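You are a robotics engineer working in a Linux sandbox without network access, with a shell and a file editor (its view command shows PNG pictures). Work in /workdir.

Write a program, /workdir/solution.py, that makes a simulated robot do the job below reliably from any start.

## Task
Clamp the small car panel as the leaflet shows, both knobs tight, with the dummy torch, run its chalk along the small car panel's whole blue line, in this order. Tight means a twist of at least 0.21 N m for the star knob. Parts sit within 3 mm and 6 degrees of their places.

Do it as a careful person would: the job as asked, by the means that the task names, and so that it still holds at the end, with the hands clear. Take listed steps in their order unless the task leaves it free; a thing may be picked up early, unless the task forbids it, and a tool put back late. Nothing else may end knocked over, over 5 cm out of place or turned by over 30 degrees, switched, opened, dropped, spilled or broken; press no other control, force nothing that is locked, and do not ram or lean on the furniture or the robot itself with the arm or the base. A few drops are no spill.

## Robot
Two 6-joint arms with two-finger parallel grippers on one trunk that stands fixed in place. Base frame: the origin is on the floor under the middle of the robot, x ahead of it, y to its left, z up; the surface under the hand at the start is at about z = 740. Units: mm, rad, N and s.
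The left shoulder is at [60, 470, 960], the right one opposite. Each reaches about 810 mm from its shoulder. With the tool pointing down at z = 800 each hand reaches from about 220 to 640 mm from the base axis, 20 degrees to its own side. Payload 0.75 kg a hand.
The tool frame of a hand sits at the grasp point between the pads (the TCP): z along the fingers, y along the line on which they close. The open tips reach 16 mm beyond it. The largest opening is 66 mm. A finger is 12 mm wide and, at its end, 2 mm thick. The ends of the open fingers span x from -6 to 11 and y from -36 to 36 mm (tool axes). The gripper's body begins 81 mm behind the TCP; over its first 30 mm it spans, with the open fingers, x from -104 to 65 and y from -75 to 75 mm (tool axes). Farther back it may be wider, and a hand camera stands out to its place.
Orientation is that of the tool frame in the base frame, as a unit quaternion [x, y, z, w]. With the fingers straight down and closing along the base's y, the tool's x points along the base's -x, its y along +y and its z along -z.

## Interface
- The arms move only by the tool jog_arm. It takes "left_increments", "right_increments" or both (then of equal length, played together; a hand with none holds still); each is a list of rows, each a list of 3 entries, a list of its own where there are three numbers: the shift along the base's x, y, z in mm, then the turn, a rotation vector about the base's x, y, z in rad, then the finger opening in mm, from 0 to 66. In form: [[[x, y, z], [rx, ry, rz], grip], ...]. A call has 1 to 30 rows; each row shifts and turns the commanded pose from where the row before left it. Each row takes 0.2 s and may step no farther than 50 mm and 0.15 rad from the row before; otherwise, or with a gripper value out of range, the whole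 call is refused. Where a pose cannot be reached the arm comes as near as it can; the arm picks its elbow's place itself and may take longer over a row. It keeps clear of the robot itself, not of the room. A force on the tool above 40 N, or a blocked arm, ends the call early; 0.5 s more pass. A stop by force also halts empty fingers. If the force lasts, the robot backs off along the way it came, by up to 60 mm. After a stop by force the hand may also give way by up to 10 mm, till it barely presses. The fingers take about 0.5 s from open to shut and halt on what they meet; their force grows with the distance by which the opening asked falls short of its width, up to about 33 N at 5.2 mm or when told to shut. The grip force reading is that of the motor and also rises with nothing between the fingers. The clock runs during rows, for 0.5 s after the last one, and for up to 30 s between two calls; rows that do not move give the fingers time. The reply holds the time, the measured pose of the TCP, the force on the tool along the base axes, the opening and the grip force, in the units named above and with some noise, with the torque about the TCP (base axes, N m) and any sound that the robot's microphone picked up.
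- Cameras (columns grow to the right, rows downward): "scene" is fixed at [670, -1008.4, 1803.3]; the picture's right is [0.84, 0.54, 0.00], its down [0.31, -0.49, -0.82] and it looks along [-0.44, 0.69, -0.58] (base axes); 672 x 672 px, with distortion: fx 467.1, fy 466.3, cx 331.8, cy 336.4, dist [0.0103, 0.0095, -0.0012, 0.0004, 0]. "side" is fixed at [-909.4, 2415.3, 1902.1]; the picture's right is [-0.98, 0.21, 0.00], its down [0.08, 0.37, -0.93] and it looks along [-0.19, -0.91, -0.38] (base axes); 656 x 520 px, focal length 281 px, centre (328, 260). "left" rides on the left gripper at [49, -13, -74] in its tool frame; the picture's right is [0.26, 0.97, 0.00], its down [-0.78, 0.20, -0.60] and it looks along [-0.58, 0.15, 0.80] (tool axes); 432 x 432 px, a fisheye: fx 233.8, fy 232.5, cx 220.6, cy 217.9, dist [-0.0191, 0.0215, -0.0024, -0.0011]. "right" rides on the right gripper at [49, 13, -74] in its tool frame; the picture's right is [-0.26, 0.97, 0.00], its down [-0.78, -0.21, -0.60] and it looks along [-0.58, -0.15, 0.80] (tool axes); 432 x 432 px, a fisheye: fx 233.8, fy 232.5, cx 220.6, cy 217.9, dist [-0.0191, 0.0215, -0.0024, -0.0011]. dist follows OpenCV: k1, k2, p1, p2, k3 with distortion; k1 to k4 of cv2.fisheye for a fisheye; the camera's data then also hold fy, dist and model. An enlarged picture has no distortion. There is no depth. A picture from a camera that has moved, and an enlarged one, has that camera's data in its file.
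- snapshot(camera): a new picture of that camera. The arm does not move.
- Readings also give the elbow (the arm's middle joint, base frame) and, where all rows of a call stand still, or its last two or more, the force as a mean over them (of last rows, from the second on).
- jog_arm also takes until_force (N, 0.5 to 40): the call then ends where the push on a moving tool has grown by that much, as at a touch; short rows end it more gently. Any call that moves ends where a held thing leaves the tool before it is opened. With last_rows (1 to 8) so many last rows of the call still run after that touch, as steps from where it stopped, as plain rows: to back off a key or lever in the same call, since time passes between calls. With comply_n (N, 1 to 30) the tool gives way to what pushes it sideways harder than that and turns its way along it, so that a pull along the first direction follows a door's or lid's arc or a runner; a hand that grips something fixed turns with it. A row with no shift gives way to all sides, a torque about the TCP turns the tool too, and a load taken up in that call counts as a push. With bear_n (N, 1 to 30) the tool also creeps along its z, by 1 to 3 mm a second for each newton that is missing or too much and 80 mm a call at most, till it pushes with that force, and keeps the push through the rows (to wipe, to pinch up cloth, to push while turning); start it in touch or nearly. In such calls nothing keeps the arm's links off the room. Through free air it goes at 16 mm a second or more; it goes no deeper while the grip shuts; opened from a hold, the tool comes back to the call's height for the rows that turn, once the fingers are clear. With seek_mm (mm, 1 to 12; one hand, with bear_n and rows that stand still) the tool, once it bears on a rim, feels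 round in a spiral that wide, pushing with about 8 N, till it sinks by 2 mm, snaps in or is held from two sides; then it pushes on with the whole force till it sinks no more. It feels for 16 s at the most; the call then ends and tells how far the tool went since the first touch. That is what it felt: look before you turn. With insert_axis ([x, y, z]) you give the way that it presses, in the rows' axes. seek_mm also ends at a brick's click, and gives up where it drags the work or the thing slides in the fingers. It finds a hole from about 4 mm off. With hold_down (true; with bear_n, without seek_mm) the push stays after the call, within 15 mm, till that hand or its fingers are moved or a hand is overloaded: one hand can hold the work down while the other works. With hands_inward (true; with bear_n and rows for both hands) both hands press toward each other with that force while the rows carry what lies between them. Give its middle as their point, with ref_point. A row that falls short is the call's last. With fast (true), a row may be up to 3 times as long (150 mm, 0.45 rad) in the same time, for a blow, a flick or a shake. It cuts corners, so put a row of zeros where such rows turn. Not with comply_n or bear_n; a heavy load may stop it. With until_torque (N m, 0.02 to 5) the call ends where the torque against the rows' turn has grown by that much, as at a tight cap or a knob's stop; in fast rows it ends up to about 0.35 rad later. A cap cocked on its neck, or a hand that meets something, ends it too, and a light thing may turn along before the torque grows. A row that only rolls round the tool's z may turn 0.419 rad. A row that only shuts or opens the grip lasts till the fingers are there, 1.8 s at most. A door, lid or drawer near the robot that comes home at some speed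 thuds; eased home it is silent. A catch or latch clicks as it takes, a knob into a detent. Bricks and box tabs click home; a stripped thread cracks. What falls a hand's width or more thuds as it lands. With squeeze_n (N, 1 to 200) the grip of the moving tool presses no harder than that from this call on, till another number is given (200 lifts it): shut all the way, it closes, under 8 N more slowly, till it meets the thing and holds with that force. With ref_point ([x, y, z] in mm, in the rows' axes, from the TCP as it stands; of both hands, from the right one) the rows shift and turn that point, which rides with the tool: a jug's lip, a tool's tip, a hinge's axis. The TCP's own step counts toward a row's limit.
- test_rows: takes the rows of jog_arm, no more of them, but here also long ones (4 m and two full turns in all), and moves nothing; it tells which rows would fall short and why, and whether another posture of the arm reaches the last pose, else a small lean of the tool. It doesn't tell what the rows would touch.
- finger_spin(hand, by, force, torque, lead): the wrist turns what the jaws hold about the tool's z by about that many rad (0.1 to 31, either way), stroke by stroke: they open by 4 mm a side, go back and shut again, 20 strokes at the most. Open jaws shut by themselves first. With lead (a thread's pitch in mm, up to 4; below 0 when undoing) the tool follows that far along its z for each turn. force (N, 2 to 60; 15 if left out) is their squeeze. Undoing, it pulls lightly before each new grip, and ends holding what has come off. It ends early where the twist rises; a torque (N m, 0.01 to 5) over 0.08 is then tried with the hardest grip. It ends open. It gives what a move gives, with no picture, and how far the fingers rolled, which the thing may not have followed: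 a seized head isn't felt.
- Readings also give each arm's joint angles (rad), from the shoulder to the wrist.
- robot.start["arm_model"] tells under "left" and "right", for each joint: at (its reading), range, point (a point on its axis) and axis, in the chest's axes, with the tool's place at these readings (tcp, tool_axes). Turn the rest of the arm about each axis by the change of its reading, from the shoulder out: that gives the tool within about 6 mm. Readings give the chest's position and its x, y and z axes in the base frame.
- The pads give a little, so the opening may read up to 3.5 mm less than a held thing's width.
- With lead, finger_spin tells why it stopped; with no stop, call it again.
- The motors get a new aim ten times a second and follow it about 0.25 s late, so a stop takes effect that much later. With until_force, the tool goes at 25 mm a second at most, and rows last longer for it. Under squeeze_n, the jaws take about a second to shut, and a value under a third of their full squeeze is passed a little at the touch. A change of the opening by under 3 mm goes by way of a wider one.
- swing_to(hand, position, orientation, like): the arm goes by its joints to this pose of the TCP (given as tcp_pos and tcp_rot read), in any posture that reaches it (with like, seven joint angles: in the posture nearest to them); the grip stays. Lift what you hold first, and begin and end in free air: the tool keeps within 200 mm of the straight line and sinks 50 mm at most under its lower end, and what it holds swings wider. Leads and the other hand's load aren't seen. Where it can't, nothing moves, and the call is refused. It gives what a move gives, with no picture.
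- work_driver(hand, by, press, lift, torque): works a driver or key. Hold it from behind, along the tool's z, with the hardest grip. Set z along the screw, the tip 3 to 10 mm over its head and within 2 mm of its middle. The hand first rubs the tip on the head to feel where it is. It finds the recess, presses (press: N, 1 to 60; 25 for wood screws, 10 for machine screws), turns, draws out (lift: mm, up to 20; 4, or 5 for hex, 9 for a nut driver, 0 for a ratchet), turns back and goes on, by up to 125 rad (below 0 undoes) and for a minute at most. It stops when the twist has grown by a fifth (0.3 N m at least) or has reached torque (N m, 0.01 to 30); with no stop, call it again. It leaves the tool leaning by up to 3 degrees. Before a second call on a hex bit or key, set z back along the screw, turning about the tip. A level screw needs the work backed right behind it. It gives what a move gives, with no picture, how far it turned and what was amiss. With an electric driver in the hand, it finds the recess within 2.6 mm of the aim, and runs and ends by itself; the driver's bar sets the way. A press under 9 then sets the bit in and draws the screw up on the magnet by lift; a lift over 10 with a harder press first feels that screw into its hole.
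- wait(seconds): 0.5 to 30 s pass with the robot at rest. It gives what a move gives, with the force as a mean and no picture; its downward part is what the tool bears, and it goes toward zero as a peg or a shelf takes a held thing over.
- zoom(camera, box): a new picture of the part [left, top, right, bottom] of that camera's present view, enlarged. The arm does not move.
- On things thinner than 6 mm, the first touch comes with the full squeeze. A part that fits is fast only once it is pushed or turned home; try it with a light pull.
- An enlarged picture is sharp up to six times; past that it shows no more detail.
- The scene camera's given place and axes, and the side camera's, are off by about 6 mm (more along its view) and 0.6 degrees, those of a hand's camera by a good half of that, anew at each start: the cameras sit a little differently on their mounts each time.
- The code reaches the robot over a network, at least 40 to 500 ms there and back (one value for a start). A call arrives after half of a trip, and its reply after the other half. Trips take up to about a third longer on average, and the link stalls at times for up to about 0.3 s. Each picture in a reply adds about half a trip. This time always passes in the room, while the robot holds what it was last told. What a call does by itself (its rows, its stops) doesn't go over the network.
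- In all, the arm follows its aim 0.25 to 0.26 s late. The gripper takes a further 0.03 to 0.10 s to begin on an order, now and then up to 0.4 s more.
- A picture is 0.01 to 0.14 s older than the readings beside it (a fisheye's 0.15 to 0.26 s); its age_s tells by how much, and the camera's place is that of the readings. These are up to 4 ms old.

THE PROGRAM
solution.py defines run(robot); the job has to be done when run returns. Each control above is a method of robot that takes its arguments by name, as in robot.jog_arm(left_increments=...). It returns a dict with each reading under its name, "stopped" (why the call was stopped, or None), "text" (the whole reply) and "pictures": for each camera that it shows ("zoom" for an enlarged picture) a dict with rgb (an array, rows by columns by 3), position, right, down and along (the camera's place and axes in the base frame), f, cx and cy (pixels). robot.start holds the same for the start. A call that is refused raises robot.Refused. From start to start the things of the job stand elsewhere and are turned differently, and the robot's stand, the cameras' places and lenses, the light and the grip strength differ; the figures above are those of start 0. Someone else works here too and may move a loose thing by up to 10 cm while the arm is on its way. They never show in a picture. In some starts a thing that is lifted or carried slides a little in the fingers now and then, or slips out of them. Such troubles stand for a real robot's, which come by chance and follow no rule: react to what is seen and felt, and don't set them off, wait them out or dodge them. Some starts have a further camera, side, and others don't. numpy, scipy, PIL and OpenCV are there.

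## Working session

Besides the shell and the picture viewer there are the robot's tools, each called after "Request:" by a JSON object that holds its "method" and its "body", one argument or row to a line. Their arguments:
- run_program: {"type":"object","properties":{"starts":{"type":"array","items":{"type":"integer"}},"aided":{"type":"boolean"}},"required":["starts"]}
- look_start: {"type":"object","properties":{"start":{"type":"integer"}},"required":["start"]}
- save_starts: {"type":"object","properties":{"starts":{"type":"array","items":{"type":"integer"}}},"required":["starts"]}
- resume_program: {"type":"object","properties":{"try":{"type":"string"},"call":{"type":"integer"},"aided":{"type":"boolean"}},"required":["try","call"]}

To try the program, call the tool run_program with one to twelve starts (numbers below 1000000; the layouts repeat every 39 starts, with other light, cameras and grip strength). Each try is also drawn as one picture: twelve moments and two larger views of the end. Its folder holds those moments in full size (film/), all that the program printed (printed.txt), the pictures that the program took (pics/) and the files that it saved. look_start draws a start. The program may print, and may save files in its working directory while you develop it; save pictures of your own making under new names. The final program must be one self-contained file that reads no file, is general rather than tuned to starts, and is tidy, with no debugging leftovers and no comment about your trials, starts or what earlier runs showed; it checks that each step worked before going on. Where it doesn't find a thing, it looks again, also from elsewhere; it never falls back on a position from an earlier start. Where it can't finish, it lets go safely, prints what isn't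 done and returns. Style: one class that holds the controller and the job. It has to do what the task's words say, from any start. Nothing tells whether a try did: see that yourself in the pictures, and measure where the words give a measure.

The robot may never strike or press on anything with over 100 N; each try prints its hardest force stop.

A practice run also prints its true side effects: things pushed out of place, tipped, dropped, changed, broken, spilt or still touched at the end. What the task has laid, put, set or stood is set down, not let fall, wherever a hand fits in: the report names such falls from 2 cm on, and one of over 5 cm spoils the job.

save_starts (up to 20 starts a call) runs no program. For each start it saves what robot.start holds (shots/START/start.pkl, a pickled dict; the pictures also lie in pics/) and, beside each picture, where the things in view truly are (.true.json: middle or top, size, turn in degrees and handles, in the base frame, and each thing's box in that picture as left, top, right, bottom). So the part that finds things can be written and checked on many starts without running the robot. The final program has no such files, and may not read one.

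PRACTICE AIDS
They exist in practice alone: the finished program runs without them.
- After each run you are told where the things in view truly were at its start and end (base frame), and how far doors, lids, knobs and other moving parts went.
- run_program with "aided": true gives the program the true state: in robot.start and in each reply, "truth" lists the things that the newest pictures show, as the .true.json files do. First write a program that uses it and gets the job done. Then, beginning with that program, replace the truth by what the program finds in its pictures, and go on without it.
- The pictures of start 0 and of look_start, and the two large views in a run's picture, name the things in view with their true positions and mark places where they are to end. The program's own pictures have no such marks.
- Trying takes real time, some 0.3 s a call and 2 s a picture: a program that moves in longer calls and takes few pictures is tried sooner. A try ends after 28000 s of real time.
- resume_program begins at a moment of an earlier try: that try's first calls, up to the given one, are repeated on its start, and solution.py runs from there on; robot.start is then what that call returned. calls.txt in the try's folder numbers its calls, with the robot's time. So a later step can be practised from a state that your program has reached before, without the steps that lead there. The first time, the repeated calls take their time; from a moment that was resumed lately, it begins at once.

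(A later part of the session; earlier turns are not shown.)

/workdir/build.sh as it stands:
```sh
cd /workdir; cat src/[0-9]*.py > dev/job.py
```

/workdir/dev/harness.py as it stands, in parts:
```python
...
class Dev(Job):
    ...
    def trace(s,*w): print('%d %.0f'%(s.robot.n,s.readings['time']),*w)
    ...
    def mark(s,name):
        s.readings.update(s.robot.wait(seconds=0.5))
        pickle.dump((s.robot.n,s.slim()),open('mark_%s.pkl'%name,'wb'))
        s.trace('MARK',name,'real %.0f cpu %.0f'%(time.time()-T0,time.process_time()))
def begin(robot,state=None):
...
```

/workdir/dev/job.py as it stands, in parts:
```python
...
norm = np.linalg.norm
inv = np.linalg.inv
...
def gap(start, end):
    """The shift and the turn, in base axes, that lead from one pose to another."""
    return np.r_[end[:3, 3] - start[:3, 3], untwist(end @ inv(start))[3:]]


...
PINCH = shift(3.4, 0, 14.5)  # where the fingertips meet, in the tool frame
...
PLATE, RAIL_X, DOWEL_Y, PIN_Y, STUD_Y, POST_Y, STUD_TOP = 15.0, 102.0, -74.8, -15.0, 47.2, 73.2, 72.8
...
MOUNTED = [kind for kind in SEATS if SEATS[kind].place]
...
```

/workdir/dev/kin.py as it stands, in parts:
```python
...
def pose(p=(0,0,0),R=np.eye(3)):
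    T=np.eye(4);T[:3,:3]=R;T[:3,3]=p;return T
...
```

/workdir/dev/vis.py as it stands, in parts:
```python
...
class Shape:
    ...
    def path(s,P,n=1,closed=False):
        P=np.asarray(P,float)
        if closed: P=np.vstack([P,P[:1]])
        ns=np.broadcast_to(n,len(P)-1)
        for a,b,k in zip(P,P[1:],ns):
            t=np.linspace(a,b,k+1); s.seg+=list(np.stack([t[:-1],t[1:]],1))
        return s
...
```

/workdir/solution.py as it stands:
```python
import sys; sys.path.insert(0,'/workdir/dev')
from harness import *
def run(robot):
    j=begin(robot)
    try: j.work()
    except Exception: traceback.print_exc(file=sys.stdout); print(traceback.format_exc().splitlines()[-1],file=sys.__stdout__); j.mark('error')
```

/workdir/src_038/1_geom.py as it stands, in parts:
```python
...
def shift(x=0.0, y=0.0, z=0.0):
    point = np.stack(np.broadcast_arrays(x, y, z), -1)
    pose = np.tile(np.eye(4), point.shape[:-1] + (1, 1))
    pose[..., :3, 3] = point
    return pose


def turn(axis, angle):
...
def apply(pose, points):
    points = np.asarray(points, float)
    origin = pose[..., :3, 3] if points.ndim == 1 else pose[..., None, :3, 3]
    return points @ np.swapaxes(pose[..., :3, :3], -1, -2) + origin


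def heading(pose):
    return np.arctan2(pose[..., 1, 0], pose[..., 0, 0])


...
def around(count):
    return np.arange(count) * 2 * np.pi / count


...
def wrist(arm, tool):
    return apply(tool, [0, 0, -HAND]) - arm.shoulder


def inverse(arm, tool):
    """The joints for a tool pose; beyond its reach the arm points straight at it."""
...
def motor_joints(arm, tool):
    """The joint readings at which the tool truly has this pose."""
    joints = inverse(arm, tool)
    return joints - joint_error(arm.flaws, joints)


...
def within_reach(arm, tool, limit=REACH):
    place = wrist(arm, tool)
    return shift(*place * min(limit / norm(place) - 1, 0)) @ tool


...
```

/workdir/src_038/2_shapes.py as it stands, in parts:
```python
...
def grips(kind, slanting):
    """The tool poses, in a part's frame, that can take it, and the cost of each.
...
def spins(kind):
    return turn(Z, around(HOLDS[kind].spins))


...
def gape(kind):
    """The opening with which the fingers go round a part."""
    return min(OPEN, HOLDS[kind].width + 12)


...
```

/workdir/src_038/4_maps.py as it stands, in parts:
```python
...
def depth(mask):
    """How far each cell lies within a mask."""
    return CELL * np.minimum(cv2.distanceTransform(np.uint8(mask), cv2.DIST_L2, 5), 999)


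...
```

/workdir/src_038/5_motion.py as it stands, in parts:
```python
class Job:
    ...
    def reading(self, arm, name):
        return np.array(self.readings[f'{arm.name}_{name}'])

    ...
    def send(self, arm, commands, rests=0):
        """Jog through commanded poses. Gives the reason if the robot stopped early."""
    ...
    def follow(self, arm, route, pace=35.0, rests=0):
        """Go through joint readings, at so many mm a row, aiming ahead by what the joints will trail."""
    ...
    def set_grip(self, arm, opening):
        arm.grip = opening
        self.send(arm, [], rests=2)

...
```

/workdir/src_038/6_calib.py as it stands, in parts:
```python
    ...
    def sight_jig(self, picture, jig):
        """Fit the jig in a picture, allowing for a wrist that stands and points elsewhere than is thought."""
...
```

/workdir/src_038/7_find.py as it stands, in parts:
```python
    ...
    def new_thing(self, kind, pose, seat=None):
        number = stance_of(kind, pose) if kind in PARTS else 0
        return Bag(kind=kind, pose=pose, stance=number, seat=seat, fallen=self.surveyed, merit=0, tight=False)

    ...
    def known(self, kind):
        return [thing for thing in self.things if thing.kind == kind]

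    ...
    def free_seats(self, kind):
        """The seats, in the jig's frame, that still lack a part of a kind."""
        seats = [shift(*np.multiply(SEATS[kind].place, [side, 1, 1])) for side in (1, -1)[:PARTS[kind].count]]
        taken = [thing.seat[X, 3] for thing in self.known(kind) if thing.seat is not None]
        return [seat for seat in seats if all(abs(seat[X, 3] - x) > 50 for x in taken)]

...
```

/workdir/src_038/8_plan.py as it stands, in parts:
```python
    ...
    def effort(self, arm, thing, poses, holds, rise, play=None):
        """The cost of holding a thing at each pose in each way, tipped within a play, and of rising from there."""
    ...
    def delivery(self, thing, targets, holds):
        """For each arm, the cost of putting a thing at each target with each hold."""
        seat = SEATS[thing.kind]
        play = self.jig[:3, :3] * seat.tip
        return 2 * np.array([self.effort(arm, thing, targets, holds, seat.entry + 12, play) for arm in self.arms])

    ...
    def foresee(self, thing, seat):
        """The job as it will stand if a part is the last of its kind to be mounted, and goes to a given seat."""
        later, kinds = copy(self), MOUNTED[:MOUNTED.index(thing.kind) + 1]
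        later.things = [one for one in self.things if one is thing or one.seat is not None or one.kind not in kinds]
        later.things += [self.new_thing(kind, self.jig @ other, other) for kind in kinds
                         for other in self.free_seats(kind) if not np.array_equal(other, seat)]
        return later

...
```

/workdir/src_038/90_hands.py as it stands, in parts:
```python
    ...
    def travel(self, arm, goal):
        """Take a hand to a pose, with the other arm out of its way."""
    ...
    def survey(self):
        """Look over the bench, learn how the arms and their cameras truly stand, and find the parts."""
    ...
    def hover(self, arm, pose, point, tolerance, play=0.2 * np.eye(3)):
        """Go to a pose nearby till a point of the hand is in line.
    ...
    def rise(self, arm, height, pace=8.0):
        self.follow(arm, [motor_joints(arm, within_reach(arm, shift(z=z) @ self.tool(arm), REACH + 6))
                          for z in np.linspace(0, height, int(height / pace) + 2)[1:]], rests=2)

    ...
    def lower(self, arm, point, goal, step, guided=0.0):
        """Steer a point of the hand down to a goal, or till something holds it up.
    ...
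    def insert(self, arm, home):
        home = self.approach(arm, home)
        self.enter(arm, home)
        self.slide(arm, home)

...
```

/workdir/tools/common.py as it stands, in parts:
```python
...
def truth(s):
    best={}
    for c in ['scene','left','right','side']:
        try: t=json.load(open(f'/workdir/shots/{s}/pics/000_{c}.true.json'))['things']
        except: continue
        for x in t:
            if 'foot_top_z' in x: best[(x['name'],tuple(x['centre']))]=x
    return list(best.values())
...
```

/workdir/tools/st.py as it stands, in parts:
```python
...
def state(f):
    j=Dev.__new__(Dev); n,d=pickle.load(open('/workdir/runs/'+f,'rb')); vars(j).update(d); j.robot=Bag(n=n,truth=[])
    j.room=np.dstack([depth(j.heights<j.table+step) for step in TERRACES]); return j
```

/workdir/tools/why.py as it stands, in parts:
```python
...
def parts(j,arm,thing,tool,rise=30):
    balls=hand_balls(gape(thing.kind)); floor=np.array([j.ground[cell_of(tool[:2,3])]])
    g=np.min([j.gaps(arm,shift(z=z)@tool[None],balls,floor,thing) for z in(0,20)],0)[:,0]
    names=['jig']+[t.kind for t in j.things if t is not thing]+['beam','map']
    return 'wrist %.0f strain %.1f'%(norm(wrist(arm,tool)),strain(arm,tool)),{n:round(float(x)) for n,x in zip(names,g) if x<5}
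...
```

View /workdir/runs/038_start22/film.png

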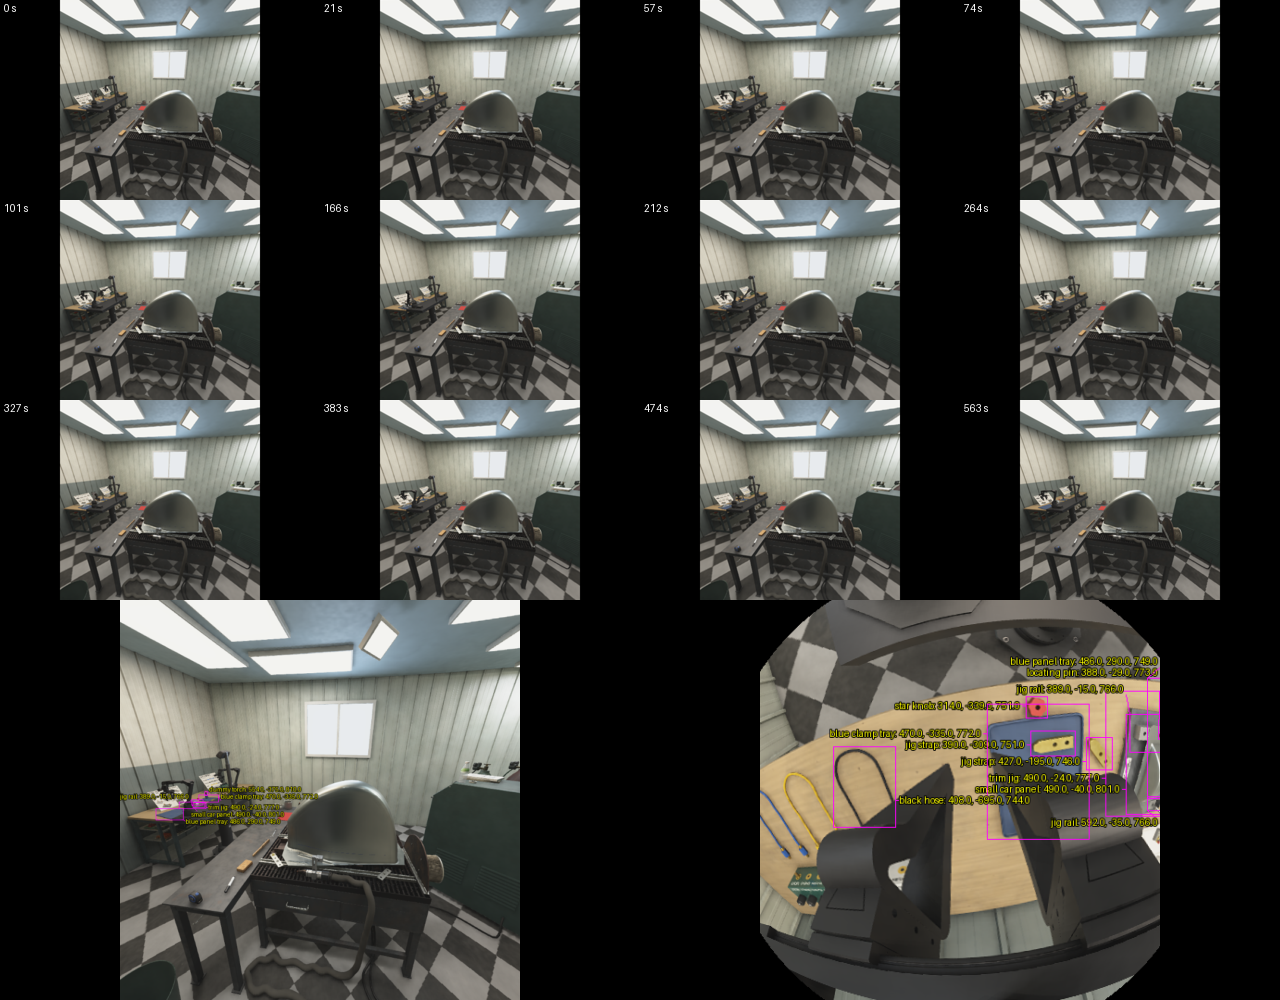

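```bash
cd /workdir/tools; cat st.py; cat dry.py; cat > ../tmp/w.py <<'EOF'
import sys; sys.path.insert(0,'/workdir/tools')
from why import *
j=state('038_start22/mark_clear.pkl')
print(j.jig[:3,3],np.degrees(heading(j.jig)),[a.shoulder for a in j.arms])
for kind in ('strap','collar','knob'):
  t=j.known(kind)[0]
  ways,extra=grips(kind,False)
  for s in j.free_seats(kind):
    T=j.jig@s@spins(kind); print(kind,T[0][:3,3])
    L=j.foresee(t,s)
    for arm in j.arms:
        c=L.effort(arm,t,T,ways[0],SEATS[kind].entry+12,j.jig[:3,:3]*SEATS[kind].tip)
        tools=(T[:,None]@ways[0]).reshape(-1,4,4); tools=tools[tools[:,2,2]<-.42]
        r=norm(wrist(arm,tools),axis=1); i=r.argmin()
        print('  ',arm.name,c.min(),tools[i][:3,2].round(2).tolist(),inverse(arm,tools[i]).round(2).tolist(),*parts(L,arm,t,tools[i]))
EOF
OPENBLAS_NUM_THREADS=1 python3 ../tmp/w.py
```

```text
import sys; sys.path.insert(0,'/workdir/dev')
from harness import *
np.set_printoptions(precision=1,suppress=True,linewidth=220)
def state(f):
    j=Dev.__new__(Dev); n,d=pickle.load(open('/workdir/runs/'+f,'rb')); vars(j).update(d); j.robot=Bag(n=n,truth=[])
    j.room=np.dstack([depth(j.heights<j.table+step) for step in TERRACES]); return j
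# the whole job's planning without a robot, on surveyed maps; with a seed, the small parts are scattered anew
from sv import *
class Dry(Job):
    def trace(s,*w):
        if w[0]=='== lay out': s.out.append('[LAY %s %s>%s]'%w[1:4])
        if w[0]=='== drag': s.out.append('[DRAG %s %s]'%(w[1],w[3])); s.dragged.pose=shift(*w[5])@s.dragged.pose; s.misses-=2; raise LookupError('dragged')
    def drag(s,t): s.dragged=t; Job.drag(s,t)
    def recover(s,k): pass
    def pick(s,p):
        if np.isinf(p.cost): s.bad=p.thing; raise RuntimeError(p.thing.kind.upper()+'!!%s'%p.thing.pose[:2,3].round())
        s.n+=1; s.last=p.thing; s.misses=0
        if p.cost>9: s.out.append('%s:%s%.0f/%.0f%s'%(p.thing.kind[:2],p.arm.name[0].upper(),np.degrees(-np.arcsin(p.hold[2,0])),p.cost,'' if p.direct else '>'))
    def set_down(s,arm,pose): s.last.pose=pose
    insert=set_down
    def confirm(s,*a): pass
    press_home=confirm
def load(run):
    j=Dry.__new__(Dry); vars(j).update(pickle.load(open('/workdir/runs/%s/new_survey.pkl'%run,'rb'))[1]); j.out=[]; j.n=0; j.misses=0; j.surveyed=True
    j.room=np.dstack([depth(j.heights<j.table+step) for step in TERRACES]); return j
def tries(f,*a):
    for _ in range(6):
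        try: return f(*a)
        except LookupError as e:
            if type(e) is not LookupError: raise
    raise RuntimeError('LOOP!!')
def play(j):
    for k in MOUNTED[:0:-1]:
        try: tries(j.lay_out,k)
        except RuntimeError as e: j.out.append(str(e))
    for k in MOUNTED:
        try: tries(j.mount,k)
        except RuntimeError as e:
            j.out.append(str(e))
            for t in j.known(k):
                if t.seat is None: t.seat=j.free_seats(k)[0]; t.pose=j.jig@t.seat
    for k in j.known('knob'):
        try: j.plan_stroke(k)
        except RuntimeError: j.out.append('STROKE!!')
    c=j.plan_chalk(j.known('torch')[0],j.jig@shift(*SEATS['panel'].place)@shift(z=DOME_TOP)).cost-7; j.out+=['ch%.0f'%c]*int(c>9)
def scatter(j,rng):
    for a in j.arms: a.shoulder=a.shoulder+np.r_[rng.uniform(-6,6,2),0]
    for t in j.things:
        if t.kind not in('pin','strap','collar','knob'): continue
        room=np.minimum(j.elbow_room(t,np.dstack([MAP_X,MAP_Y,j.ground])),depth(j.bench)-5)*~j.footprints(j.solids()[:1],0)
        for _ in range(5000):
            p=np.r_[rng.uniform(280,780),rng.uniform(-100,600) if t.kind=='pin' else rng.uniform(-480,30)]
            pose=shift(*p,j.ground[cell_of(p)])@turn(Z,rng.uniform(0,6.3))
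            if min(norm(p-a.shoulder[:2]) for a in j.arms)<732 and room[cell_of(apply(pose,SHAPES[t.kind].edges[:,0]))].min()>6: t.pose=pose; break
def one(a):
    run,seed=a; j=load(run); t=time.time()
    if seed: scatter(j,np.random.default_rng([seed,int(run.split('start')[1])]))
    play(j); print(run,seed,'%.0fs'%(time.time()-t),'picks',j.n,*j.out,flush=True)
if __name__=='__main__':
    from multiprocessing import Pool
    Pool(2).map(one,[(r,s) for s in eval(sys.argv[1]) for r in sys.argv[2:]],1)
[484.9 -20.5 741.7] -5.57579161901227 [array([ 60.2, 469.9, 960.1]), array([  60.2, -470.1,  960.1])]
strap [590.8  15.  778.7]
   left inf [-0.09, -0.89, -0.45] [-0.4, 1.63, 0.16, -1.14, 1.21, -1.51] wrist 604 strain inf {'rail': 3}
   right inf [0.09, 0.89, -0.45] [0.5, 1.45, 0.52, 1.28, 0.88, 1.42] wrist 585 strain inf {'jig': -8, 'panel': -14, 'rail': -6, 'collar': 0}
strap [387.8  34.8 778.7]
   left 0.05119114998209068 [-0.09, -0.89, -0.45] [-0.54, 0.96, 1.63, -1.68, 0.94, -0.63] wrist 416 strain 0.3 {'rail': 3}
   right 0.006894271860924016 [0.09, 0.89, -0.45] [0.77, 0.99, 1.55, 2.05, 0.71, 0.6] wrist 434 strain 0.8 {'jig': -8, 'panel': -14, 'rail': -6}
collar [591.   16.6 790.7]
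   left 1.2916949448115966 [0.72, -0.52, -0.45] [-0.74, 1.14, 1.13, 2.71, 0.26, 0.36] wrist 511 strain inf {'jig': -11, 'strap': -1}
   right 2.7337485582741468 [0.69, 0.57, -0.45] [0.76, 1.21, 0.99, -2.75, 0.17, -0.36] wrist 532 strain inf {'jig': -11, 'panel': -29, 'strap': -1}
collar [387.9  36.4 790.7]
   left 0.004525750632004815 [0.57, -0.69, -0.45] [-0.95, 0.84, 1.88, 3.05, 0.67, 0.04] wrist 358 strain inf {'strap': -1}
   right 0.011280994432116848 [0.52, 0.72, -0.45] [1.02, 0.93, 1.62, -3.02, 0.52, -0.08] wrist 417 strain inf {'jig': -1, 'strap': 1}
knob [591.   16.6 806.2]
   left 0.25489678407105965 [0.72, -0.52, -0.45] [-0.74, 1.09, 1.15, 2.64, 0.22, 0.44] wrist 508 strain inf {}
   right 0.49143895574431046 [0.69, 0.57, -0.45] [0.76, 1.15, 1.01, -2.65, 0.14, -0.46] wrist 530 strain inf {'panel': -20}
knob [387.9  36.4 806.2]
   left 8.130618755783517e-05 [0.57, -0.69, -0.45] [-0.95, 0.76, 1.89, 3.04, 0.61, 0.05] wrist 354 strain inf {}
   right 0.006836549987672397 [0.52, 0.72, -0.45] [1.02, 0.87, 1.64, -3.01, 0.47, -0.09] wrist 414 strain inf {}
```

```bash
cd /workdir/tools; cat > ../tmp/w.py <<'EOF'
import sys; sys.path.insert(0,'/workdir/tools')
from why import *
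from common import *
for n in range(20):
    T=truth(n); print(n,[(np.round(t['centre'][:2]).tolist(),t.get('yaw')) for t in T if t['name']=='trim jig'],end=' ')
print()
j=state('038_start22/mark_clear.pkl')
kind='strap'; t=j.known(kind)[0]; ways,extra=grips(kind,False); s=j.free_seats(kind)[0]; L=j.foresee(t,s)
for tip in ((.06,.06,.03),(.1,.1,.05),(.12,.2,.1),(.12,.3,.15)):
  for z in (0,11,20,32):
    T=shift(z=z)@j.jig@s@spins(kind); out=[]
    for arm in j.arms:
        c=L.effort(arm,t,T,ways[0],SEATS[kind].entry+12-z,j.jig[:3,:3]*tip); i=c.argmin()
        out.append((round(float(c.min()),1),round(np.degrees(-np.arcsin(ways[0][i][2,0]))),round(apply(ways[0][i],PINCH[:3,3])[1])))
    print(tip,z,out)
# best raw postures
for arm in j.arms:
  for y in (-28,-18,3,33,39):
    for tilt in (.3,.45,.6,.75,.9):
      for roll in (0,.1):
        tool=j.jig@s@turn(Y,-roll)@shift(0,y,7)@turn(Z,-arm.side*np.pi/2)@turn(Y,np.pi-tilt)@inv(PINCH)
        if y*arm.side>0: print(arm.name,y,tilt,roll,inverse(arm,tool).round(2).tolist(),*parts(L,arm,t,tool))
EOF
OPENBLAS_NUM_THREADS=1 python3 ../tmp/w.py
```

```text
0 [([505.0, -5.0], -94.0)] 1 [([496.0, 101.0], -87.0)] 2 [([532.0, 37.0], -93.0)] 3 [([520.0, 28.0], -89.0)] 4 [([511.0, 52.0], -91.0)] 5 [([536.0, -62.0], -88.0)] 6 [([455.0, 95.0], -90.0)] 7 [([505.0, 45.0], -90.0)] 8 [([620.0, 81.0], 88.0)] 9 [([529.0, 46.0], -96.0)] 10 [([440.0, 45.0], -88.0)] 11 [([520.0, 89.0], 89.0)] 12 [([522.0, 38.0], -88.0)] 13 [([548.0, 51.0], -92.0)] 14 [([537.0, 34.0], -86.0)] 15 [([526.0, -58.0], -95.0)] 16 [([512.0, 1.0], -89.0)] 17 [([511.0, 89.0], -1.0)] 18 [([524.0, -9.0], 19.0)] 19 [([495.0, 34.0], -88.0)] 
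(0.06, 0.06, 0.03) 0 [(inf, 0, 3), (inf, 0, 3)]
(0.06, 0.06, 0.03) 11 [(inf, 0, 3), (7.1, 50, -18)]
(0.06, 0.06, 0.03) 20 [(inf, 0, 3), (3.7, 54, -18)]
(0.06, 0.06, 0.03) 32 [(inf, 0, 3), (2.2, 63, -18)]
(0.1, 0.1, 0.05) 0 [(inf, 0, 3), (inf, 0, 3)]
(0.1, 0.1, 0.05) 11 [(inf, 0, 3), (4.6, 50, -18)]
(0.1, 0.1, 0.05) 20 [(inf, 0, 3), (3.3, 54, -18)]
(0.1, 0.1, 0.05) 32 [(7.4, 54, 33), (2.2, 63, -18)]
(0.12, 0.2, 0.1) 0 [(6.1, 45, 33), (11.4, -45, -18)]
(0.12, 0.2, 0.1) 11 [(4.7, 50, 33), (3.4, 50, -18)]
(0.12, 0.2, 0.1) 20 [(4.4, 54, 33), (3.1, 54, -18)]
(0.12, 0.2, 0.1) 32 [(4.2, 54, 33), (2.2, 63, -18)]
(0.12, 0.3, 0.15) 0 [(4.8, 45, 33), (10.4, 41, -18)]
(0.12, 0.3, 0.15) 11 [(3.7, 50, 33), (3.1, 50, -18)]
(0.12, 0.3, 0.15) 20 [(3.6, 50, 33), (3.0, 50, -18)]
(0.12, 0.3, 0.15) 32 [(3.4, 50, 33), (2.2, 63, -18)]
left 3 0.3 0 [-0.63, 1.52, 0.0, -0.26, 1.47, 1.04] wrist 665 strain inf {'rail': 4}
left 3 0.3 0.1 [-0.65, 1.52, 0.0, -0.21, 1.38, 1.05] wrist 647 strain inf {'rail': 4}
left 3 0.45 0 [-0.59, 1.54, 0.0, -0.4, 1.39, 1.11] wrist 650 strain inf {'rail': 4}
left 3 0.45 0.1 [-0.61, 1.54, 0.0, -0.36, 1.3, 1.13] wrist 633 strain inf {'rail': 3}
left 3 0.6 0 [-0.55, 1.56, 0.0, -0.55, 1.33, 1.18] wrist 637 strain inf {'rail': 4}
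left 3 0.6 0.1 [-0.57, 1.57, 0.0, -0.52, 1.24, 1.22] wrist 621 strain inf {'rail': 3}
left 3 0.75 0 [-0.52, 1.6, 0.0, -0.71, 1.27, 1.27] wrist 627 strain inf {'rail': 4}
left 3 0.75 0.1 [-0.53, 1.6, 0.0, -0.69, 1.19, 1.33] wrist 612 strain inf {'rail': 3}
left 3 0.9 0 [-0.48, 1.63, 0.0, -0.88, 1.23, 1.37] wrist 619 strain inf {'rail': 3}
left 3 0.9 0.1 [-0.49, 1.62, 0.02, -0.87, 1.15, 1.45] wrist 606 strain inf {'rail': 3}
left 33 0.3 0 [-0.59, 1.52, 0.0, -0.26, 1.48, 1.08] wrist 651 strain inf {'rail': 4}
left 33 0.3 0.1 [-0.61, 1.52, 0.0, -0.22, 1.39, 1.09] wrist 632 strain inf {'rail': 3}
left 33 0.45 0 [-0.55, 1.54, 0.0, -0.41, 1.41, 1.15] wrist 637 strain inf {'rail': 3}
left 33 0.45 0.1 [-0.56, 1.54, 0.0, -0.37, 1.32, 1.17] wrist 619 strain inf {'rail': 3}
left 33 0.6 0 [-0.51, 1.56, 0.0, -0.56, 1.35, 1.22] wrist 625 strain inf {'rail': 3}
left 33 0.6 0.1 [-0.52, 1.57, 0.0, -0.53, 1.26, 1.26] wrist 608 strain inf {'rail': 3}
left 33 0.75 0 [-0.47, 1.6, 0.0, -0.72, 1.3, 1.31] wrist 615 strain inf {'rail': 3}
left 33 0.75 0.1 [-0.48, 1.46, 0.29, -0.74, 1.11, 1.47] wrist 600 strain inf {'rail': 3}
left 33 0.9 0 [-0.44, 1.63, 0.0, -0.89, 1.27, 1.41] wrist 608 strain inf {'rail': 3}
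left 33 0.9 0.1 [-0.45, 1.45, 0.38, -0.95, 1.08, 1.64] wrist 595 strain inf {'rail': 3}
left 39 0.3 0 [-0.58, 1.52, 0.0, -0.27, 1.48, 1.09] wrist 648 strain inf {'rail': 4}
left 39 0.3 0.1 [-0.6, 1.52, 0.0, -0.22, 1.39, 1.1] wrist 629 strain inf {'rail': 3}
left 39 0.45 0 [-0.54, 1.54, 0.0, -0.41, 1.41, 1.15] wrist 634 strain inf {'rail': 3}
left 39 0.45 0.1 [-0.56, 1.54, 0.0, -0.37, 1.32, 1.18] wrist 616 strain inf {'rail': 3}
left 39 0.6 0 [-0.5, 1.56, 0.0, -0.56, 1.35, 1.23] wrist 622 strain inf {'rail': 3}
left 39 0.6 0.1 [-0.51, 1.52, 0.1, -0.54, 1.23, 1.29] wrist 605 strain inf {'rail': 3}
left 39 0.75 0 [-0.46, 1.6, 0.0, -0.72, 1.31, 1.32] wrist 613 strain inf {'rail': 3}
left 39 0.75 0.1 [-0.47, 1.43, 0.33, -0.75, 1.1, 1.49] wrist 597 strain inf {'rail': 3}
left 39 0.9 0 [-0.43, 1.63, 0.0, -0.89, 1.27, 1.41] wrist 606 strain inf {'rail': 3}
left 39 0.9 0.1 [-0.44, 1.43, 0.41, -0.95, 1.08, 1.67] wrist 593 strain inf {'rail': 3}
right -28 0.3 0 [0.65, 1.52, 0.0, 0.22, 1.41, -0.83] wrist 657 strain inf {'panel': 3}
right -28 0.3 0.1 [0.67, 1.52, 0.0, 0.15, 1.34, -0.83] wrist 641 strain inf {'panel': 1, 'rail': 4}
right -28 0.45 0 [0.62, 1.54, 0.0, 0.35, 1.31, -0.9] wrist 636 strain inf {'panel': 2, 'rail': 5}
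right -28 0.45 0.1 [0.64, 1.54, 0.0, 0.28, 1.23, -0.9] wrist 621 strain inf {'panel': 1, 'rail': 3}
right -28 0.6 0 [0.58, 1.56, 0.0, 0.49, 1.21, -0.98] wrist 618 strain inf {'panel': 2, 'rail': 4}
right -28 0.6 0.1 [0.6, 1.48, 0.17, 0.45, 1.06, -1.04] wrist 604 strain inf {'panel': 0, 'rail': 3}
right -28 0.75 0 [0.55, 1.49, 0.21, 0.68, 1.05, -1.16] wrist 603 strain inf {'panel': 1, 'rail': 4}
right -28 0.75 0.1 [0.57, 1.37, 0.47, 0.7, 0.86, -1.29] wrist 590 strain 3.0 {'panel': 0, 'rail': 3}
right -28 0.9 0 [0.52, 1.41, 0.45, 0.94, 0.91, -1.42] wrist 591 strain inf {'panel': -2, 'rail': 3}
right -28 0.9 0.1 [0.53, 1.34, 0.6, 0.99, 0.79, -1.57] wrist 579 strain 1.3 {'panel': -8, 'rail': 3}
right -18 0.3 0 [0.66, 1.52, 0.0, 0.22, 1.41, -0.82] wrist 664 strain inf {'panel': 4}
right -18 0.3 0.1 [0.68, 1.52, 0.0, 0.15, 1.34, -0.82] wrist 648 strain inf {'panel': 2, 'rail': 4}
right -18 0.45 0 [0.63, 1.54, 0.0, 0.34, 1.31, -0.89] wrist 643 strain inf {'panel': 3, 'rail': 5}
right -18 0.45 0.1 [0.65, 1.54, 0.0, 0.28, 1.23, -0.89] wrist 628 strain inf {'panel': 1, 'rail': 3}
right -18 0.6 0 [0.59, 1.56, 0.0, 0.48, 1.21, -0.97] wrist 624 strain inf {'panel': 2, 'rail': 4}
right -18 0.6 0.1 [0.61, 1.57, 0.0, 0.43, 1.13, -0.99] wrist 610 strain inf {'panel': 0, 'rail': 3}
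right -18 0.75 0 [0.56, 1.6, 0.0, 0.64, 1.12, -1.07] wrist 609 strain inf {'panel': 2, 'rail': 4}
right -18 0.75 0.1 [0.58, 1.42, 0.37, 0.67, 0.89, -1.24] wrist 596 strain inf {'panel': 0, 'rail': 3}
right -18 0.9 0 [0.53, 1.46, 0.35, 0.91, 0.93, -1.36] wrist 596 strain inf {'panel': -2, 'rail': 3}
right -18 0.9 0.1 [0.55, 1.38, 0.53, 0.96, 0.8, -1.52] wrist 585 strain 2.5 {'panel': -8, 'rail': 3}
```

```bash
cd /workdir/tools; cat > ../tmp/w.py <<'EOF'
import sys; sys.path.insert(0,'/workdir/tools')
from why import *
j=state('038_start22/mark_parts.pkl')
j.things=[j.known(k)[0] for k in MOUNTED]
for t in j.things: t.pose=shift(300,-650,740)
j.heights=0*j.heights+740; j.ground=j.heights.copy(); j.room=np.dstack([depth(j.heights<j.table+step) for step in TERRACES])
def hard(x,y,a):
    j.jig=shift(x,y,740)@turn(Z,np.radians(a)); out=[]; t0=time.time()
    for kind in MOUNTED:
        t=j.known(kind)[0]; (holds,),(extra,)=grips(kind,False)
        out.append(max((j.foresee(t,s).delivery(t,j.jig@s@spins(kind),holds)+extra).min() for s in j.free_seats(kind)))
    print((x,y,a),np.array(out),'%.1fs'%(time.time()-t0),flush=True)
for p in ((505,-5,-94),(548,51,-92),(620,81,88),(620,45,-90),(511,89,-1),(524,-9,19),(490,-24,-6),(450,-24,-6),(470,-24,-6),(490,-24,14),(490,-24,-26),(520,45,0),(480,45,0),(480,45,20),(520,45,180),(480,45,180),(480,45,200),(480,45,160),(550,45,180),(510,45,180),(510,45,200),(510,45,160),(580,45,160),(580,45,20),(520,45,45),(520,45,135),(520,45,-45),(420,45,-90),(420,45,0)): hard(*p)
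EOF
OPENBLAS_NUM_THREADS=1 python3 ../tmp/w.py; python3 hm.py 038_start22 2>&1 | tail -1; cat hm.py
```

```text
(505, -5, -94) [0.  2.7 0.2 0.2 0.1 0. ] 0.5s
(548, 51, -92) [0.3 4.9 0.4 2.  0.7 0.3] 0.4s
(620, 81, 88) [ 4.4 12.4 14.2  2.1  1.1  0.3] 0.4s
(620, 45, -90) [1.7 8.2 7.6 inf 2.2 1.3] 0.2s
(511, 89, -1) [8.7 8.  0.  4.  1.1 0.1] 0.6s
(524, -9, 19) [ 1.8 14.   0.2  1.1  0.5  0.3] 0.6s
(490, -24, -6) [2.4 7.5 0.1 inf 3.3 0.6] 0.6s
(450, -24, -6) [0.5 5.7 0.  5.3 1.2 0.3] 0.8s
(470, -24, -6) [1.2 6.6 0.1 9.9 1.7 0.4] 0.7s
(490, -24, 14) [1.7 9.3 0.  1.  0.5 0.2] 0.7s
(490, -24, -26) [0.3 5.7 0.2 1.9 0.6 0.6] 0.6s
(520, 45, 0) [ inf 10.4  0.3 12.1  1.4  0.3] 0.6s
(480, 45, 0) [2.6 8.2 0.1 1.6 0.9 0.1] 0.7s
(480, 45, 20) [0.2 6.9 0.3 0.2 0.1 0. ] 0.8s
(520, 45, 180) [inf 9.1 0.1 inf 4.4 1.2] 0.6s
(480, 45, 180) [ 3.2  6.9  0.  12.4  1.5  0.6] 0.7s
(480, 45, 200) [0.2 5.3 0.1 1.6 0.6 0.3] 0.7s
(480, 45, 160) [0.7 8.3 0.  0.6 0.3 0.2] 0.7s
(550, 45, 180) [ inf 10.8  0.2  inf  8.1  3.4] 0.4s
(510, 45, 180) [inf 8.4 0.1 inf 4.4 1. ] 0.6s
(510, 45, 200) [0.5 6.5 0.4 5.7 1.7 0.7] 0.6s
(510, 45, 160) [1.9 9.9 0.  1.2 0.6 0.3] 0.6s
(580, 45, 160) [inf inf 0.2 inf 3.  1.6] 0.4s
(580, 45, 20) [ 4.8 16.3  1.7  2.3  1.1  0.5] 0.4s
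(520, 45, 45) [0.1 6.3 0.4 0.2 0.  0. ] 0.6s
(520, 45, 135) [0.7 9.8 0.  0.2 0.1 0.1] 0.6s
(520, 45, -45) [0.6 7.7 0.  5.3 2.5 1.2] 0.5s
(420, 45, -90) [0.  1.8 0.  0.  0.  0. ] 0.8s
(420, 45, 0) [0.2 5.5 0.  0.2 0.1 0. ] 0.8s
# the bench from above with the height map's contours
from sv import *
ims=[]
for run in sys.argv[1:]:
    j,P=stock(run); k=state(run+('/new_survey.pkl' if os.path.exists('/workdir/runs/%s/new_survey.pkl'%run) else '/mark_parts.pkl'))
    im=np.uint8(overlay(P,[p.image for p in P],742).clip(0,255)); im=cv2.resize(im,None,fx=2,fy=2)
    for h,c in((8,(0,255,0)),(22,(255,255,0)),(60,(255,0,255)),(150,(255,0,0))):
        cv2.drawContours(im,[2*x for x in cv2.findContours(np.uint8(k.heights>740+h),cv2.RETR_LIST,cv2.CHAIN_APPROX_NONE)[0]],-1,c,1)
    ims.append(np.ascontiguousarray(im.transpose(1,0,2)[::-1,::-1]))
save('/workdir/tmp/a.png',mosaic(ims,1))
```

```bash
cd /workdir/tools; ls ../runs/034_start17/dbg/*stock* ../runs/031_start17/dbg/*stock* 2>&1 | head -3; OPENBLAS_NUM_THREADS=1 python3 hm.py 038_start22 036_start18; python3 -c "
import cv2; im=cv2.imread('/workdir/tmp/a.png'); cv2.imwrite('/workdir/tmp/a.png',cv2.resize(im,None,fx=.7,fy=.7,interpolation=cv2.INTER_AREA))"
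```

```text
ls: cannot access '../runs/034_start17/dbg/*stock*': No such file or directory
ls: cannot access '../runs/031_start17/dbg/*stock*': No such file or directory
```

View /workdir/tmp/a.png

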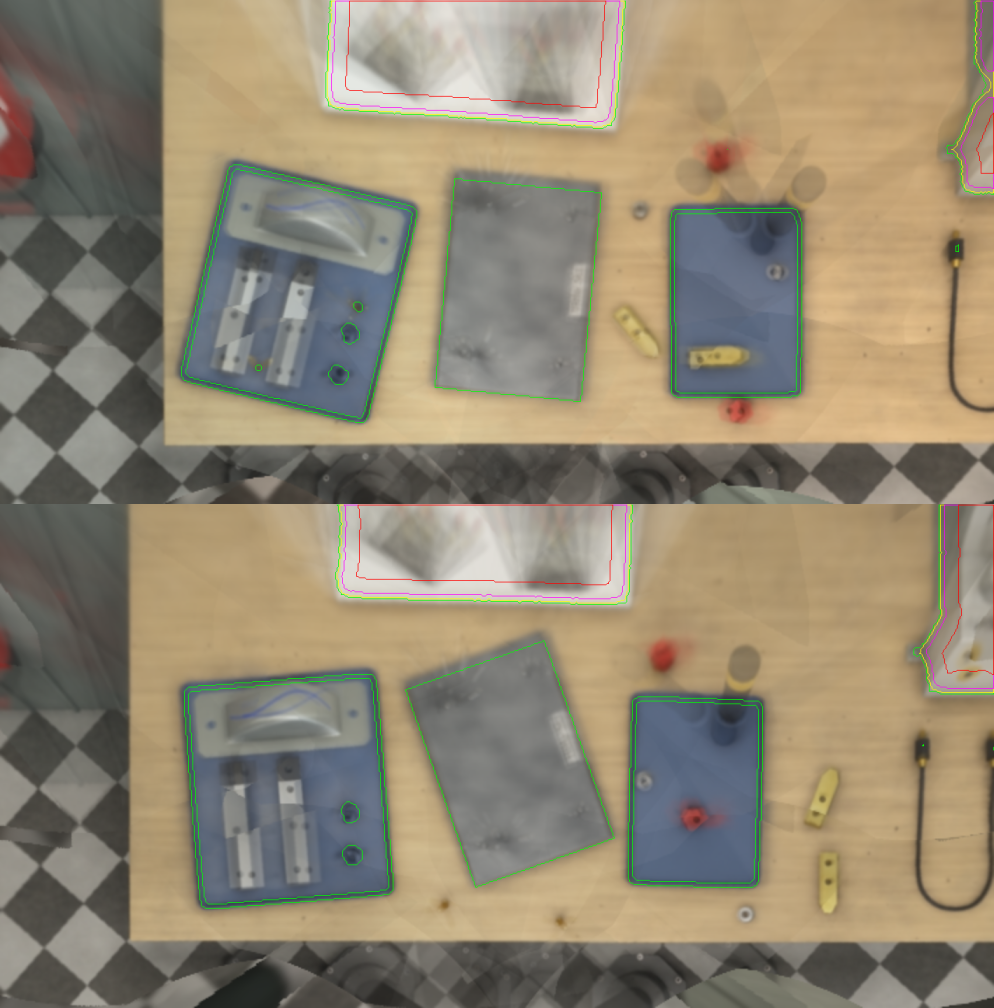

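```bash
cd /workdir; cat > src/91_jig.py <<'EOF'
    # ------------------------------------------------------------ the jig

    def hardship(self, jig):
        """The cost of putting the parts in their seats with the jig at a pose, the unhandier seat of each kind."""
        moved, total = copy(self), 0
        moved.jig = jig
        for kind in MOUNTED:
            thing, ((holds,), (extra,)) = self.known(kind)[0], grips(kind, False)
            total += max((moved.foresee(thing, seat).delivery(thing, jig @ seat @ spins(kind), holds) + extra).min()
                         for seat in self.free_seats(kind))
        return total

    def tug(self, stud, goal):
        """Grip the jig by a point on a stud, and draw that point to a goal."""
        handle = self.new_thing('collar', shift(*apply(self.jig, stud)))
        ways = turn(Z, around(24))[:, None] @ turn(Y, np.pi - np.arange(-0.3, 0.9, 0.1)) @ inv(PINCH)
        ways = ways.reshape(-1, 4, 4)
        costs = np.array([self.effort(arm, handle, np.array([handle.pose, shift(*goal)]), ways, 50).max(0)
                          for arm in self.arms])
        arm, way = self.arms[costs.min(1).argmin()], ways[costs.min(0).argmin()]
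        self.trace('== tug', arm.name, round(costs.min(), 1), apply(self.jig, stud), goal)  #DBG
        arm.grip = gape('collar')
        self.travel(arm, within_reach(arm, shift(z=60) @ handle.pose @ way))
        self.locate_jig(arm)
        self.hover(arm, shift(*apply(self.jig, [*stud[:2], STUD_TOP + 7])) @ way, PINCH[:3, 3], 2)
        self.lower(arm, PINCH[:3, 3], apply(self.jig, stud), 6)
        self.set_grip(arm, 0)
        self.trace('gripped', self.reading(arm, 'width'))  #DBG
        aim = self.tool(arm)
        for _ in range(40):
            miss = goal - apply(self.tool(arm), PINCH[:3, 3])
            self.trace('  tug', miss, gap(aim, self.tool(arm)) * [1, 1, 1, 57, 57, 57], self.reading(arm, 'ft_force'), self.reading(arm, 'width'))  #DBG
            aim = within_reach(arm, shift(*miss * min(5 / norm(miss), 0.7)) @ aim)
            if norm(miss[:2]) < 2.5 or norm(self.reading(arm, 'ft_force')) > 32 or self.follow(arm, [motor_joints(arm, aim)]):
                break
        self.follow(arm, [motor_joints(arm, self.tool(arm))], 8)
        self.trace('  eased', self.reading(arm, 'ft_force'))  #DBG
        self.set_grip(arm, gape('collar'))
        self.rise(arm, 60)
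        self.locate_jig(arm)

    def locate_jig(self, arm):
        picture = self.picture(arm)
        sight = self.sight_jig(picture, self.jig)
        self.trace('jig seen', round(sight.score, 2), gap(self.jig, sight.pose) * [1, 1, 1, 57, 57, 57], [(t['centre'], t['yaw']) for t in self.robot.truth if t['name'] == 'trim jig'])  #DBG
        if sight.score > 0.55:
            self.jig = shift(*sight.pose[:2, 3], self.jig[Z, 3]) @ turn(Z, heading(sight.pose))

EOF
sh build.sh; cat > dev/tug.py <<'EOF'
import sys; sys.path.insert(0,'/workdir/dev')
from harness import *
def run(robot):
    j=begin(robot)
    try:
        j.survey(); j.mark('parts')
        near,far=sorted([np.array([s*RAIL_X,STUD_Y,52]) for s in(1,-1)],key=lambda p:apply(j.jig,p)[0])
        for stud,move in ((near,[-25,0,0]),(far,[0,25,0]),(near,[0,-25,0])):
            j.tug(stud,apply(j.jig,stud)+move)
    except Exception: traceback.print_exc(file=sys.stdout); print(traceback.format_exc().splitlines()[-1],file=sys.__stdout__)
EOF
cp dev/tug.py solution.py
```

```text
(no output)
```

Request:
{"method": "run_program", "body": {
  "starts": [22],
  "aided": true
}}

```text
start 22: the program ran to its end; ended at 224 s after 123 calls; force stops 0; side effects: none; picture: runs/039_start22/film.png
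truly, at the start (base frame, mm): trim jig middle [490.0, -24.0, 777.0], turned -6.0 degrees; jig rail middle [456.0, 370.0, 756.0], turned -104.0 degrees; locating pin middle [379.0, 348.0, 763.0], turned -14.0 degrees; jig rail middle [438.0, 297.0, 756.0], turned -104.0 degrees; locating pin middle [463.0, 204.0, 763.0], turned -14.0 degrees; small car panel middle [583.0, 266.0, 771.0], turned -104.0 degrees; jig strap middle [390.0, -309.0, 751.0], turned 1.0 degrees; jig strap middle [427.0, -195.0, 746.0], turned -51.0 degrees; thrust collar middle [511.0, -396.0, 749.0], turned -65.0 degrees; star knob middle [314.0, -339.0, 751.0], turned 73.0 degrees; star knob middle [663.0, -309.0, 751.0], turned -120.0 degrees; dummy torch middle [554.0, -375.0, 810.0], turned -90.0 degrees; blue clamp tray middle [470.0, -335.0, 772.0], turned -90.0 degrees; blue panel tray middle [486.0, 290.0, 749.0], turned -104.0 degrees; black hose middle [408.0, -695.0, 744.0]; black plug middle [543.0, -745.0, 749.0], turned -90.0 degrees
truly, at the end (base frame, mm): trim jig middle [490.0, -23.0, 777.0], turned -6.0 degrees; jig rail middle [456.0, 370.0, 756.0], turned -104.0 degrees; jig rail middle [438.0, 297.0, 756.0], turned -104.0 degrees; locating pin middle [463.0, 204.0, 763.0], turned -14.0 degrees; small car panel middle [583.0, 266.0, 771.0], turned -104.0 degrees; jig strap middle [390.0, -309.0, 751.0], turned 1.0 degrees; jig strap middle [427.0, -195.0, 746.0], turned -51.0 degrees; thrust collar middle [600.0, -198.0, 744.0], turned 34.0 degrees; thrust collar middle [511.0, -396.0, 749.0], turned -65.0 degrees; star knob middle [314.0, -339.0, 751.0], turned 73.0 degrees; star knob middle [663.0, -309.0, 751.0], turned -120.0 degrees; dummy torch middle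 [554.0, -375.0, 810.0], turned -90.0 degrees; blue panel tray middle [486.0, 290.0, 749.0], turned -104.0 degrees; blue clamp tray middle [470.0, -335.0, 772.0], turned -90.0 degrees; black hose middle [408.0, -695.0, 744.0]; black plug middle [543.0, -645.0, 749.0], turned -90.0 degrees
```

```bash
cd /workdir; grep -v "hover\|lower\|route" runs/039_start22/log.txt | tail -n +12 | cut -c1-200
```

```text
60 102 search knob ([309.0, -336.0], 0, 0.85) ([662.0, -305.0], 0, 0.83)
60 102 search pin ([456.0, 208.0], 0, 0.76) ([372.0, 351.0], 0, 0.75)
60 102 search collar ([507.0, -393.0], 0, 0.83) ([596.0, -193.0], 0, 0.75)
61 134 MARK parts real 168 cpu 38
61 134 == tug left 0.0 [387.8  36.8 793.8] [362.8  36.8 793.8]
65 144 jig seen 0.77 [ 0.7 -0.3  0.4  0.1 -0.   0. ] [([490.0, -24.0, 777.0], -6.0)]
73 155 gripped 7.7
73 155   tug [-24.6   0.5   3.4] [0. 0. 0. 0. 0. 0.] [-0.5  0.3  3.6] 7.7
74 156   tug [-24.3   0.5   3.2] [ 4.6 -0.1 -0.5 -0.4 -0.5  0.1] [ 8.4 -9.2 -7.5] 7.7
75 157   tug [-24.2   0.6   3.2] [ 9.4 -0.2 -1.2 -0.5 -0.5  0.3] [ 12.1 -13.1  -7.8] 7.7
76 158   tug [-23.1   0.5   2.9] [13.1 -0.1 -1.5 -1.  -0.9  0.3] [ 16.5 -17.5 -10.1] 7.8
77 159   tug [-21.3   0.5   1.6] [16.2 -0.1 -0.9 -1.1 -1.2  0.4] [ 18.4 -20.2 -11.6] 7.7
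78 160   tug [-20.5   0.4   1.3] [20.4 -0.1 -1.  -1.5 -1.4  0.5] [ 22.2 -21.6 -13. ] 7.8
79 161   eased [ 4.6 -6.5 -5.2]
82 165 jig seen 0.78 [-0.2  0.4  0.4  0.  -0.1 -0.1] [([490.0, -24.0, 777.0], -6.0)]
82 165 == tug left 0.3 [591.4  17.1 793.8] [591.4  42.1 793.8]
84 170 jig seen 0.77 [ 0.9 -1.6  2.3 -0.   0.1  0.2] [([490.0, -24.0, 777.0], -6.0)]
92 180 gripped 7.4
92 180   tug [-0.6 25.4  1.4] [ 0.  0.  0. -0.  0. -0.] [ 0.1 -0.4  2.4] 7.4
93 181   tug [-0.4 25.   1.1] [-0.1 -4.6  0.  -0.1 -0.3  0.1] [ 13.7 -12.1  -8.3] 7.4
94 182   tug [ 0.4 23.8  0.7] [-0.9 -8.3  0.2 -0.3 -0.5 -0.2] [ 17.6 -16.4  -8.4] 7.4
95 183   tug [ 2.5 20.1 -0.3] [-3.1 -9.6  1.  -0.5 -0.4 -0.3] [ 16.8 -15.9  -7.5] 7.3
   [96] STOP jog_arm stopped in row 1 (left hand): the held thing left the tool; the commanded pose is now the measured one
96 185 TROUBLE stopped in row 1 (left hand): the held thing left the tool; the commanded pose is now the measured one
97 186   eased [ 0.2  1.3 -2.4]
100 190 jig seen 0.75 [-0.2 -0.2  2.3 -0.   0.1  0.1] [([490.0, -23.0, 777.0], -6.0)]
100 190 == tug left 0.0 [388.8  34.7 793.8] [388.8   9.7 793.8]
104 201 jig seen 0.74 [-0.8 -0.8 -0.4 -0.5 -0.3 -0.1] [([490.0, -23.0, 777.0], -6.0)]
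113 213 gripped 7.4
113 213   tug [  1.  -25.3   3.2] [0. 0. 0. 0. 0. 0.] [0.1 0.4 2.3] 7.4
114 214   tug [  0.8 -25.2   3.3] [-0.   4.8 -0.7  0.5  0.1 -0.3] [-8.3 12.2  4.4] 7.4
115 215   tug [  0.9 -24.8   3.2] [-0.1  9.1 -1.2  1.3  0.6 -0.3] [-12.7  18.8   8.4] 7.5
116 216   tug [  1.1 -23.7   4.1] [-0.5 12.8 -2.8  1.7  0.9 -0.2] [-14.5  21.7   9.5] 7.6
117 217   tug [  1.6 -21.1   5.5] [-1.1 15.1 -5.1  2.3  1.2 -0. ] [-15.8  24.3   9.2] 7.5
118 218   tug [  5.  -11.5   7.4] [-4.8 10.3 -8.2  2.2  1.4 -0.3] [-10.1  13.1   2.3] 2.5
   [119] STOP jog_arm stopped in row 1 (left hand): the held thing left the tool; the commanded pose is now the measured one
119 219 TROUBLE stopped in row 1 (left hand): the held thing left the tool; the commanded pose is now the measured one
120 220   eased [ 0.2  1.  -0.4]
123 224 jig seen 0.75 [-0.1  1.7  0.4 -0.3 -0.1 -0.1] [([490.0, -23.0, 777.0], -6.0)]
```

```bash
cd /workdir; cat > dev/tug.py <<'EOF'
import sys; sys.path.insert(0,'/workdir/dev')
from harness import *
def push(j,arm,p,d):
    p=apply(j.jig,p); d=j.jig[:3,:3]@d
    way=turn(Z,np.arctan2(d[1],d[0]))@turn(Y,np.pi-0.35)@inv(PINCH)
    arm.grip=0; j.travel(arm,shift(*p+[0,0,40])@way); j.hover(arm,shift(*p+[0,0,14])@way,PINCH[:3,3],2); j.lower(arm,PINCH[:3,3],p,4)
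    for i in range(40):
        stop=j.send(arm,[shift(*d*3)@arm.command])
        q=apply(j.tool(arm),PINCH[:3,3])-p
        j.trace('push',i,q,j.reading(arm,'ft_force'),round(norm(j.reading(arm,'ft_force')),1))
        if stop or norm(j.reading(arm,'ft_force'))>37 or q@d>35: break
    j.follow(arm,[motor_joints(arm,shift(*-d*5)@j.tool(arm))],8); j.rise(arm,90); j.set_grip(arm,66); j.locate_jig(arm)
def run(robot):
    j=begin(robot,'039_start22/mark_parts.pkl')
    try:
        push(j,j.arms[0],[-138,114,6],[0,-1,0])
    except Exception: traceback.print_exc(file=sys.stdout); print(traceback.format_exc().splitlines()[-1],file=sys.__stdout__)
EOF
cp dev/tug.py solution.py
```

```text
(no output)
```

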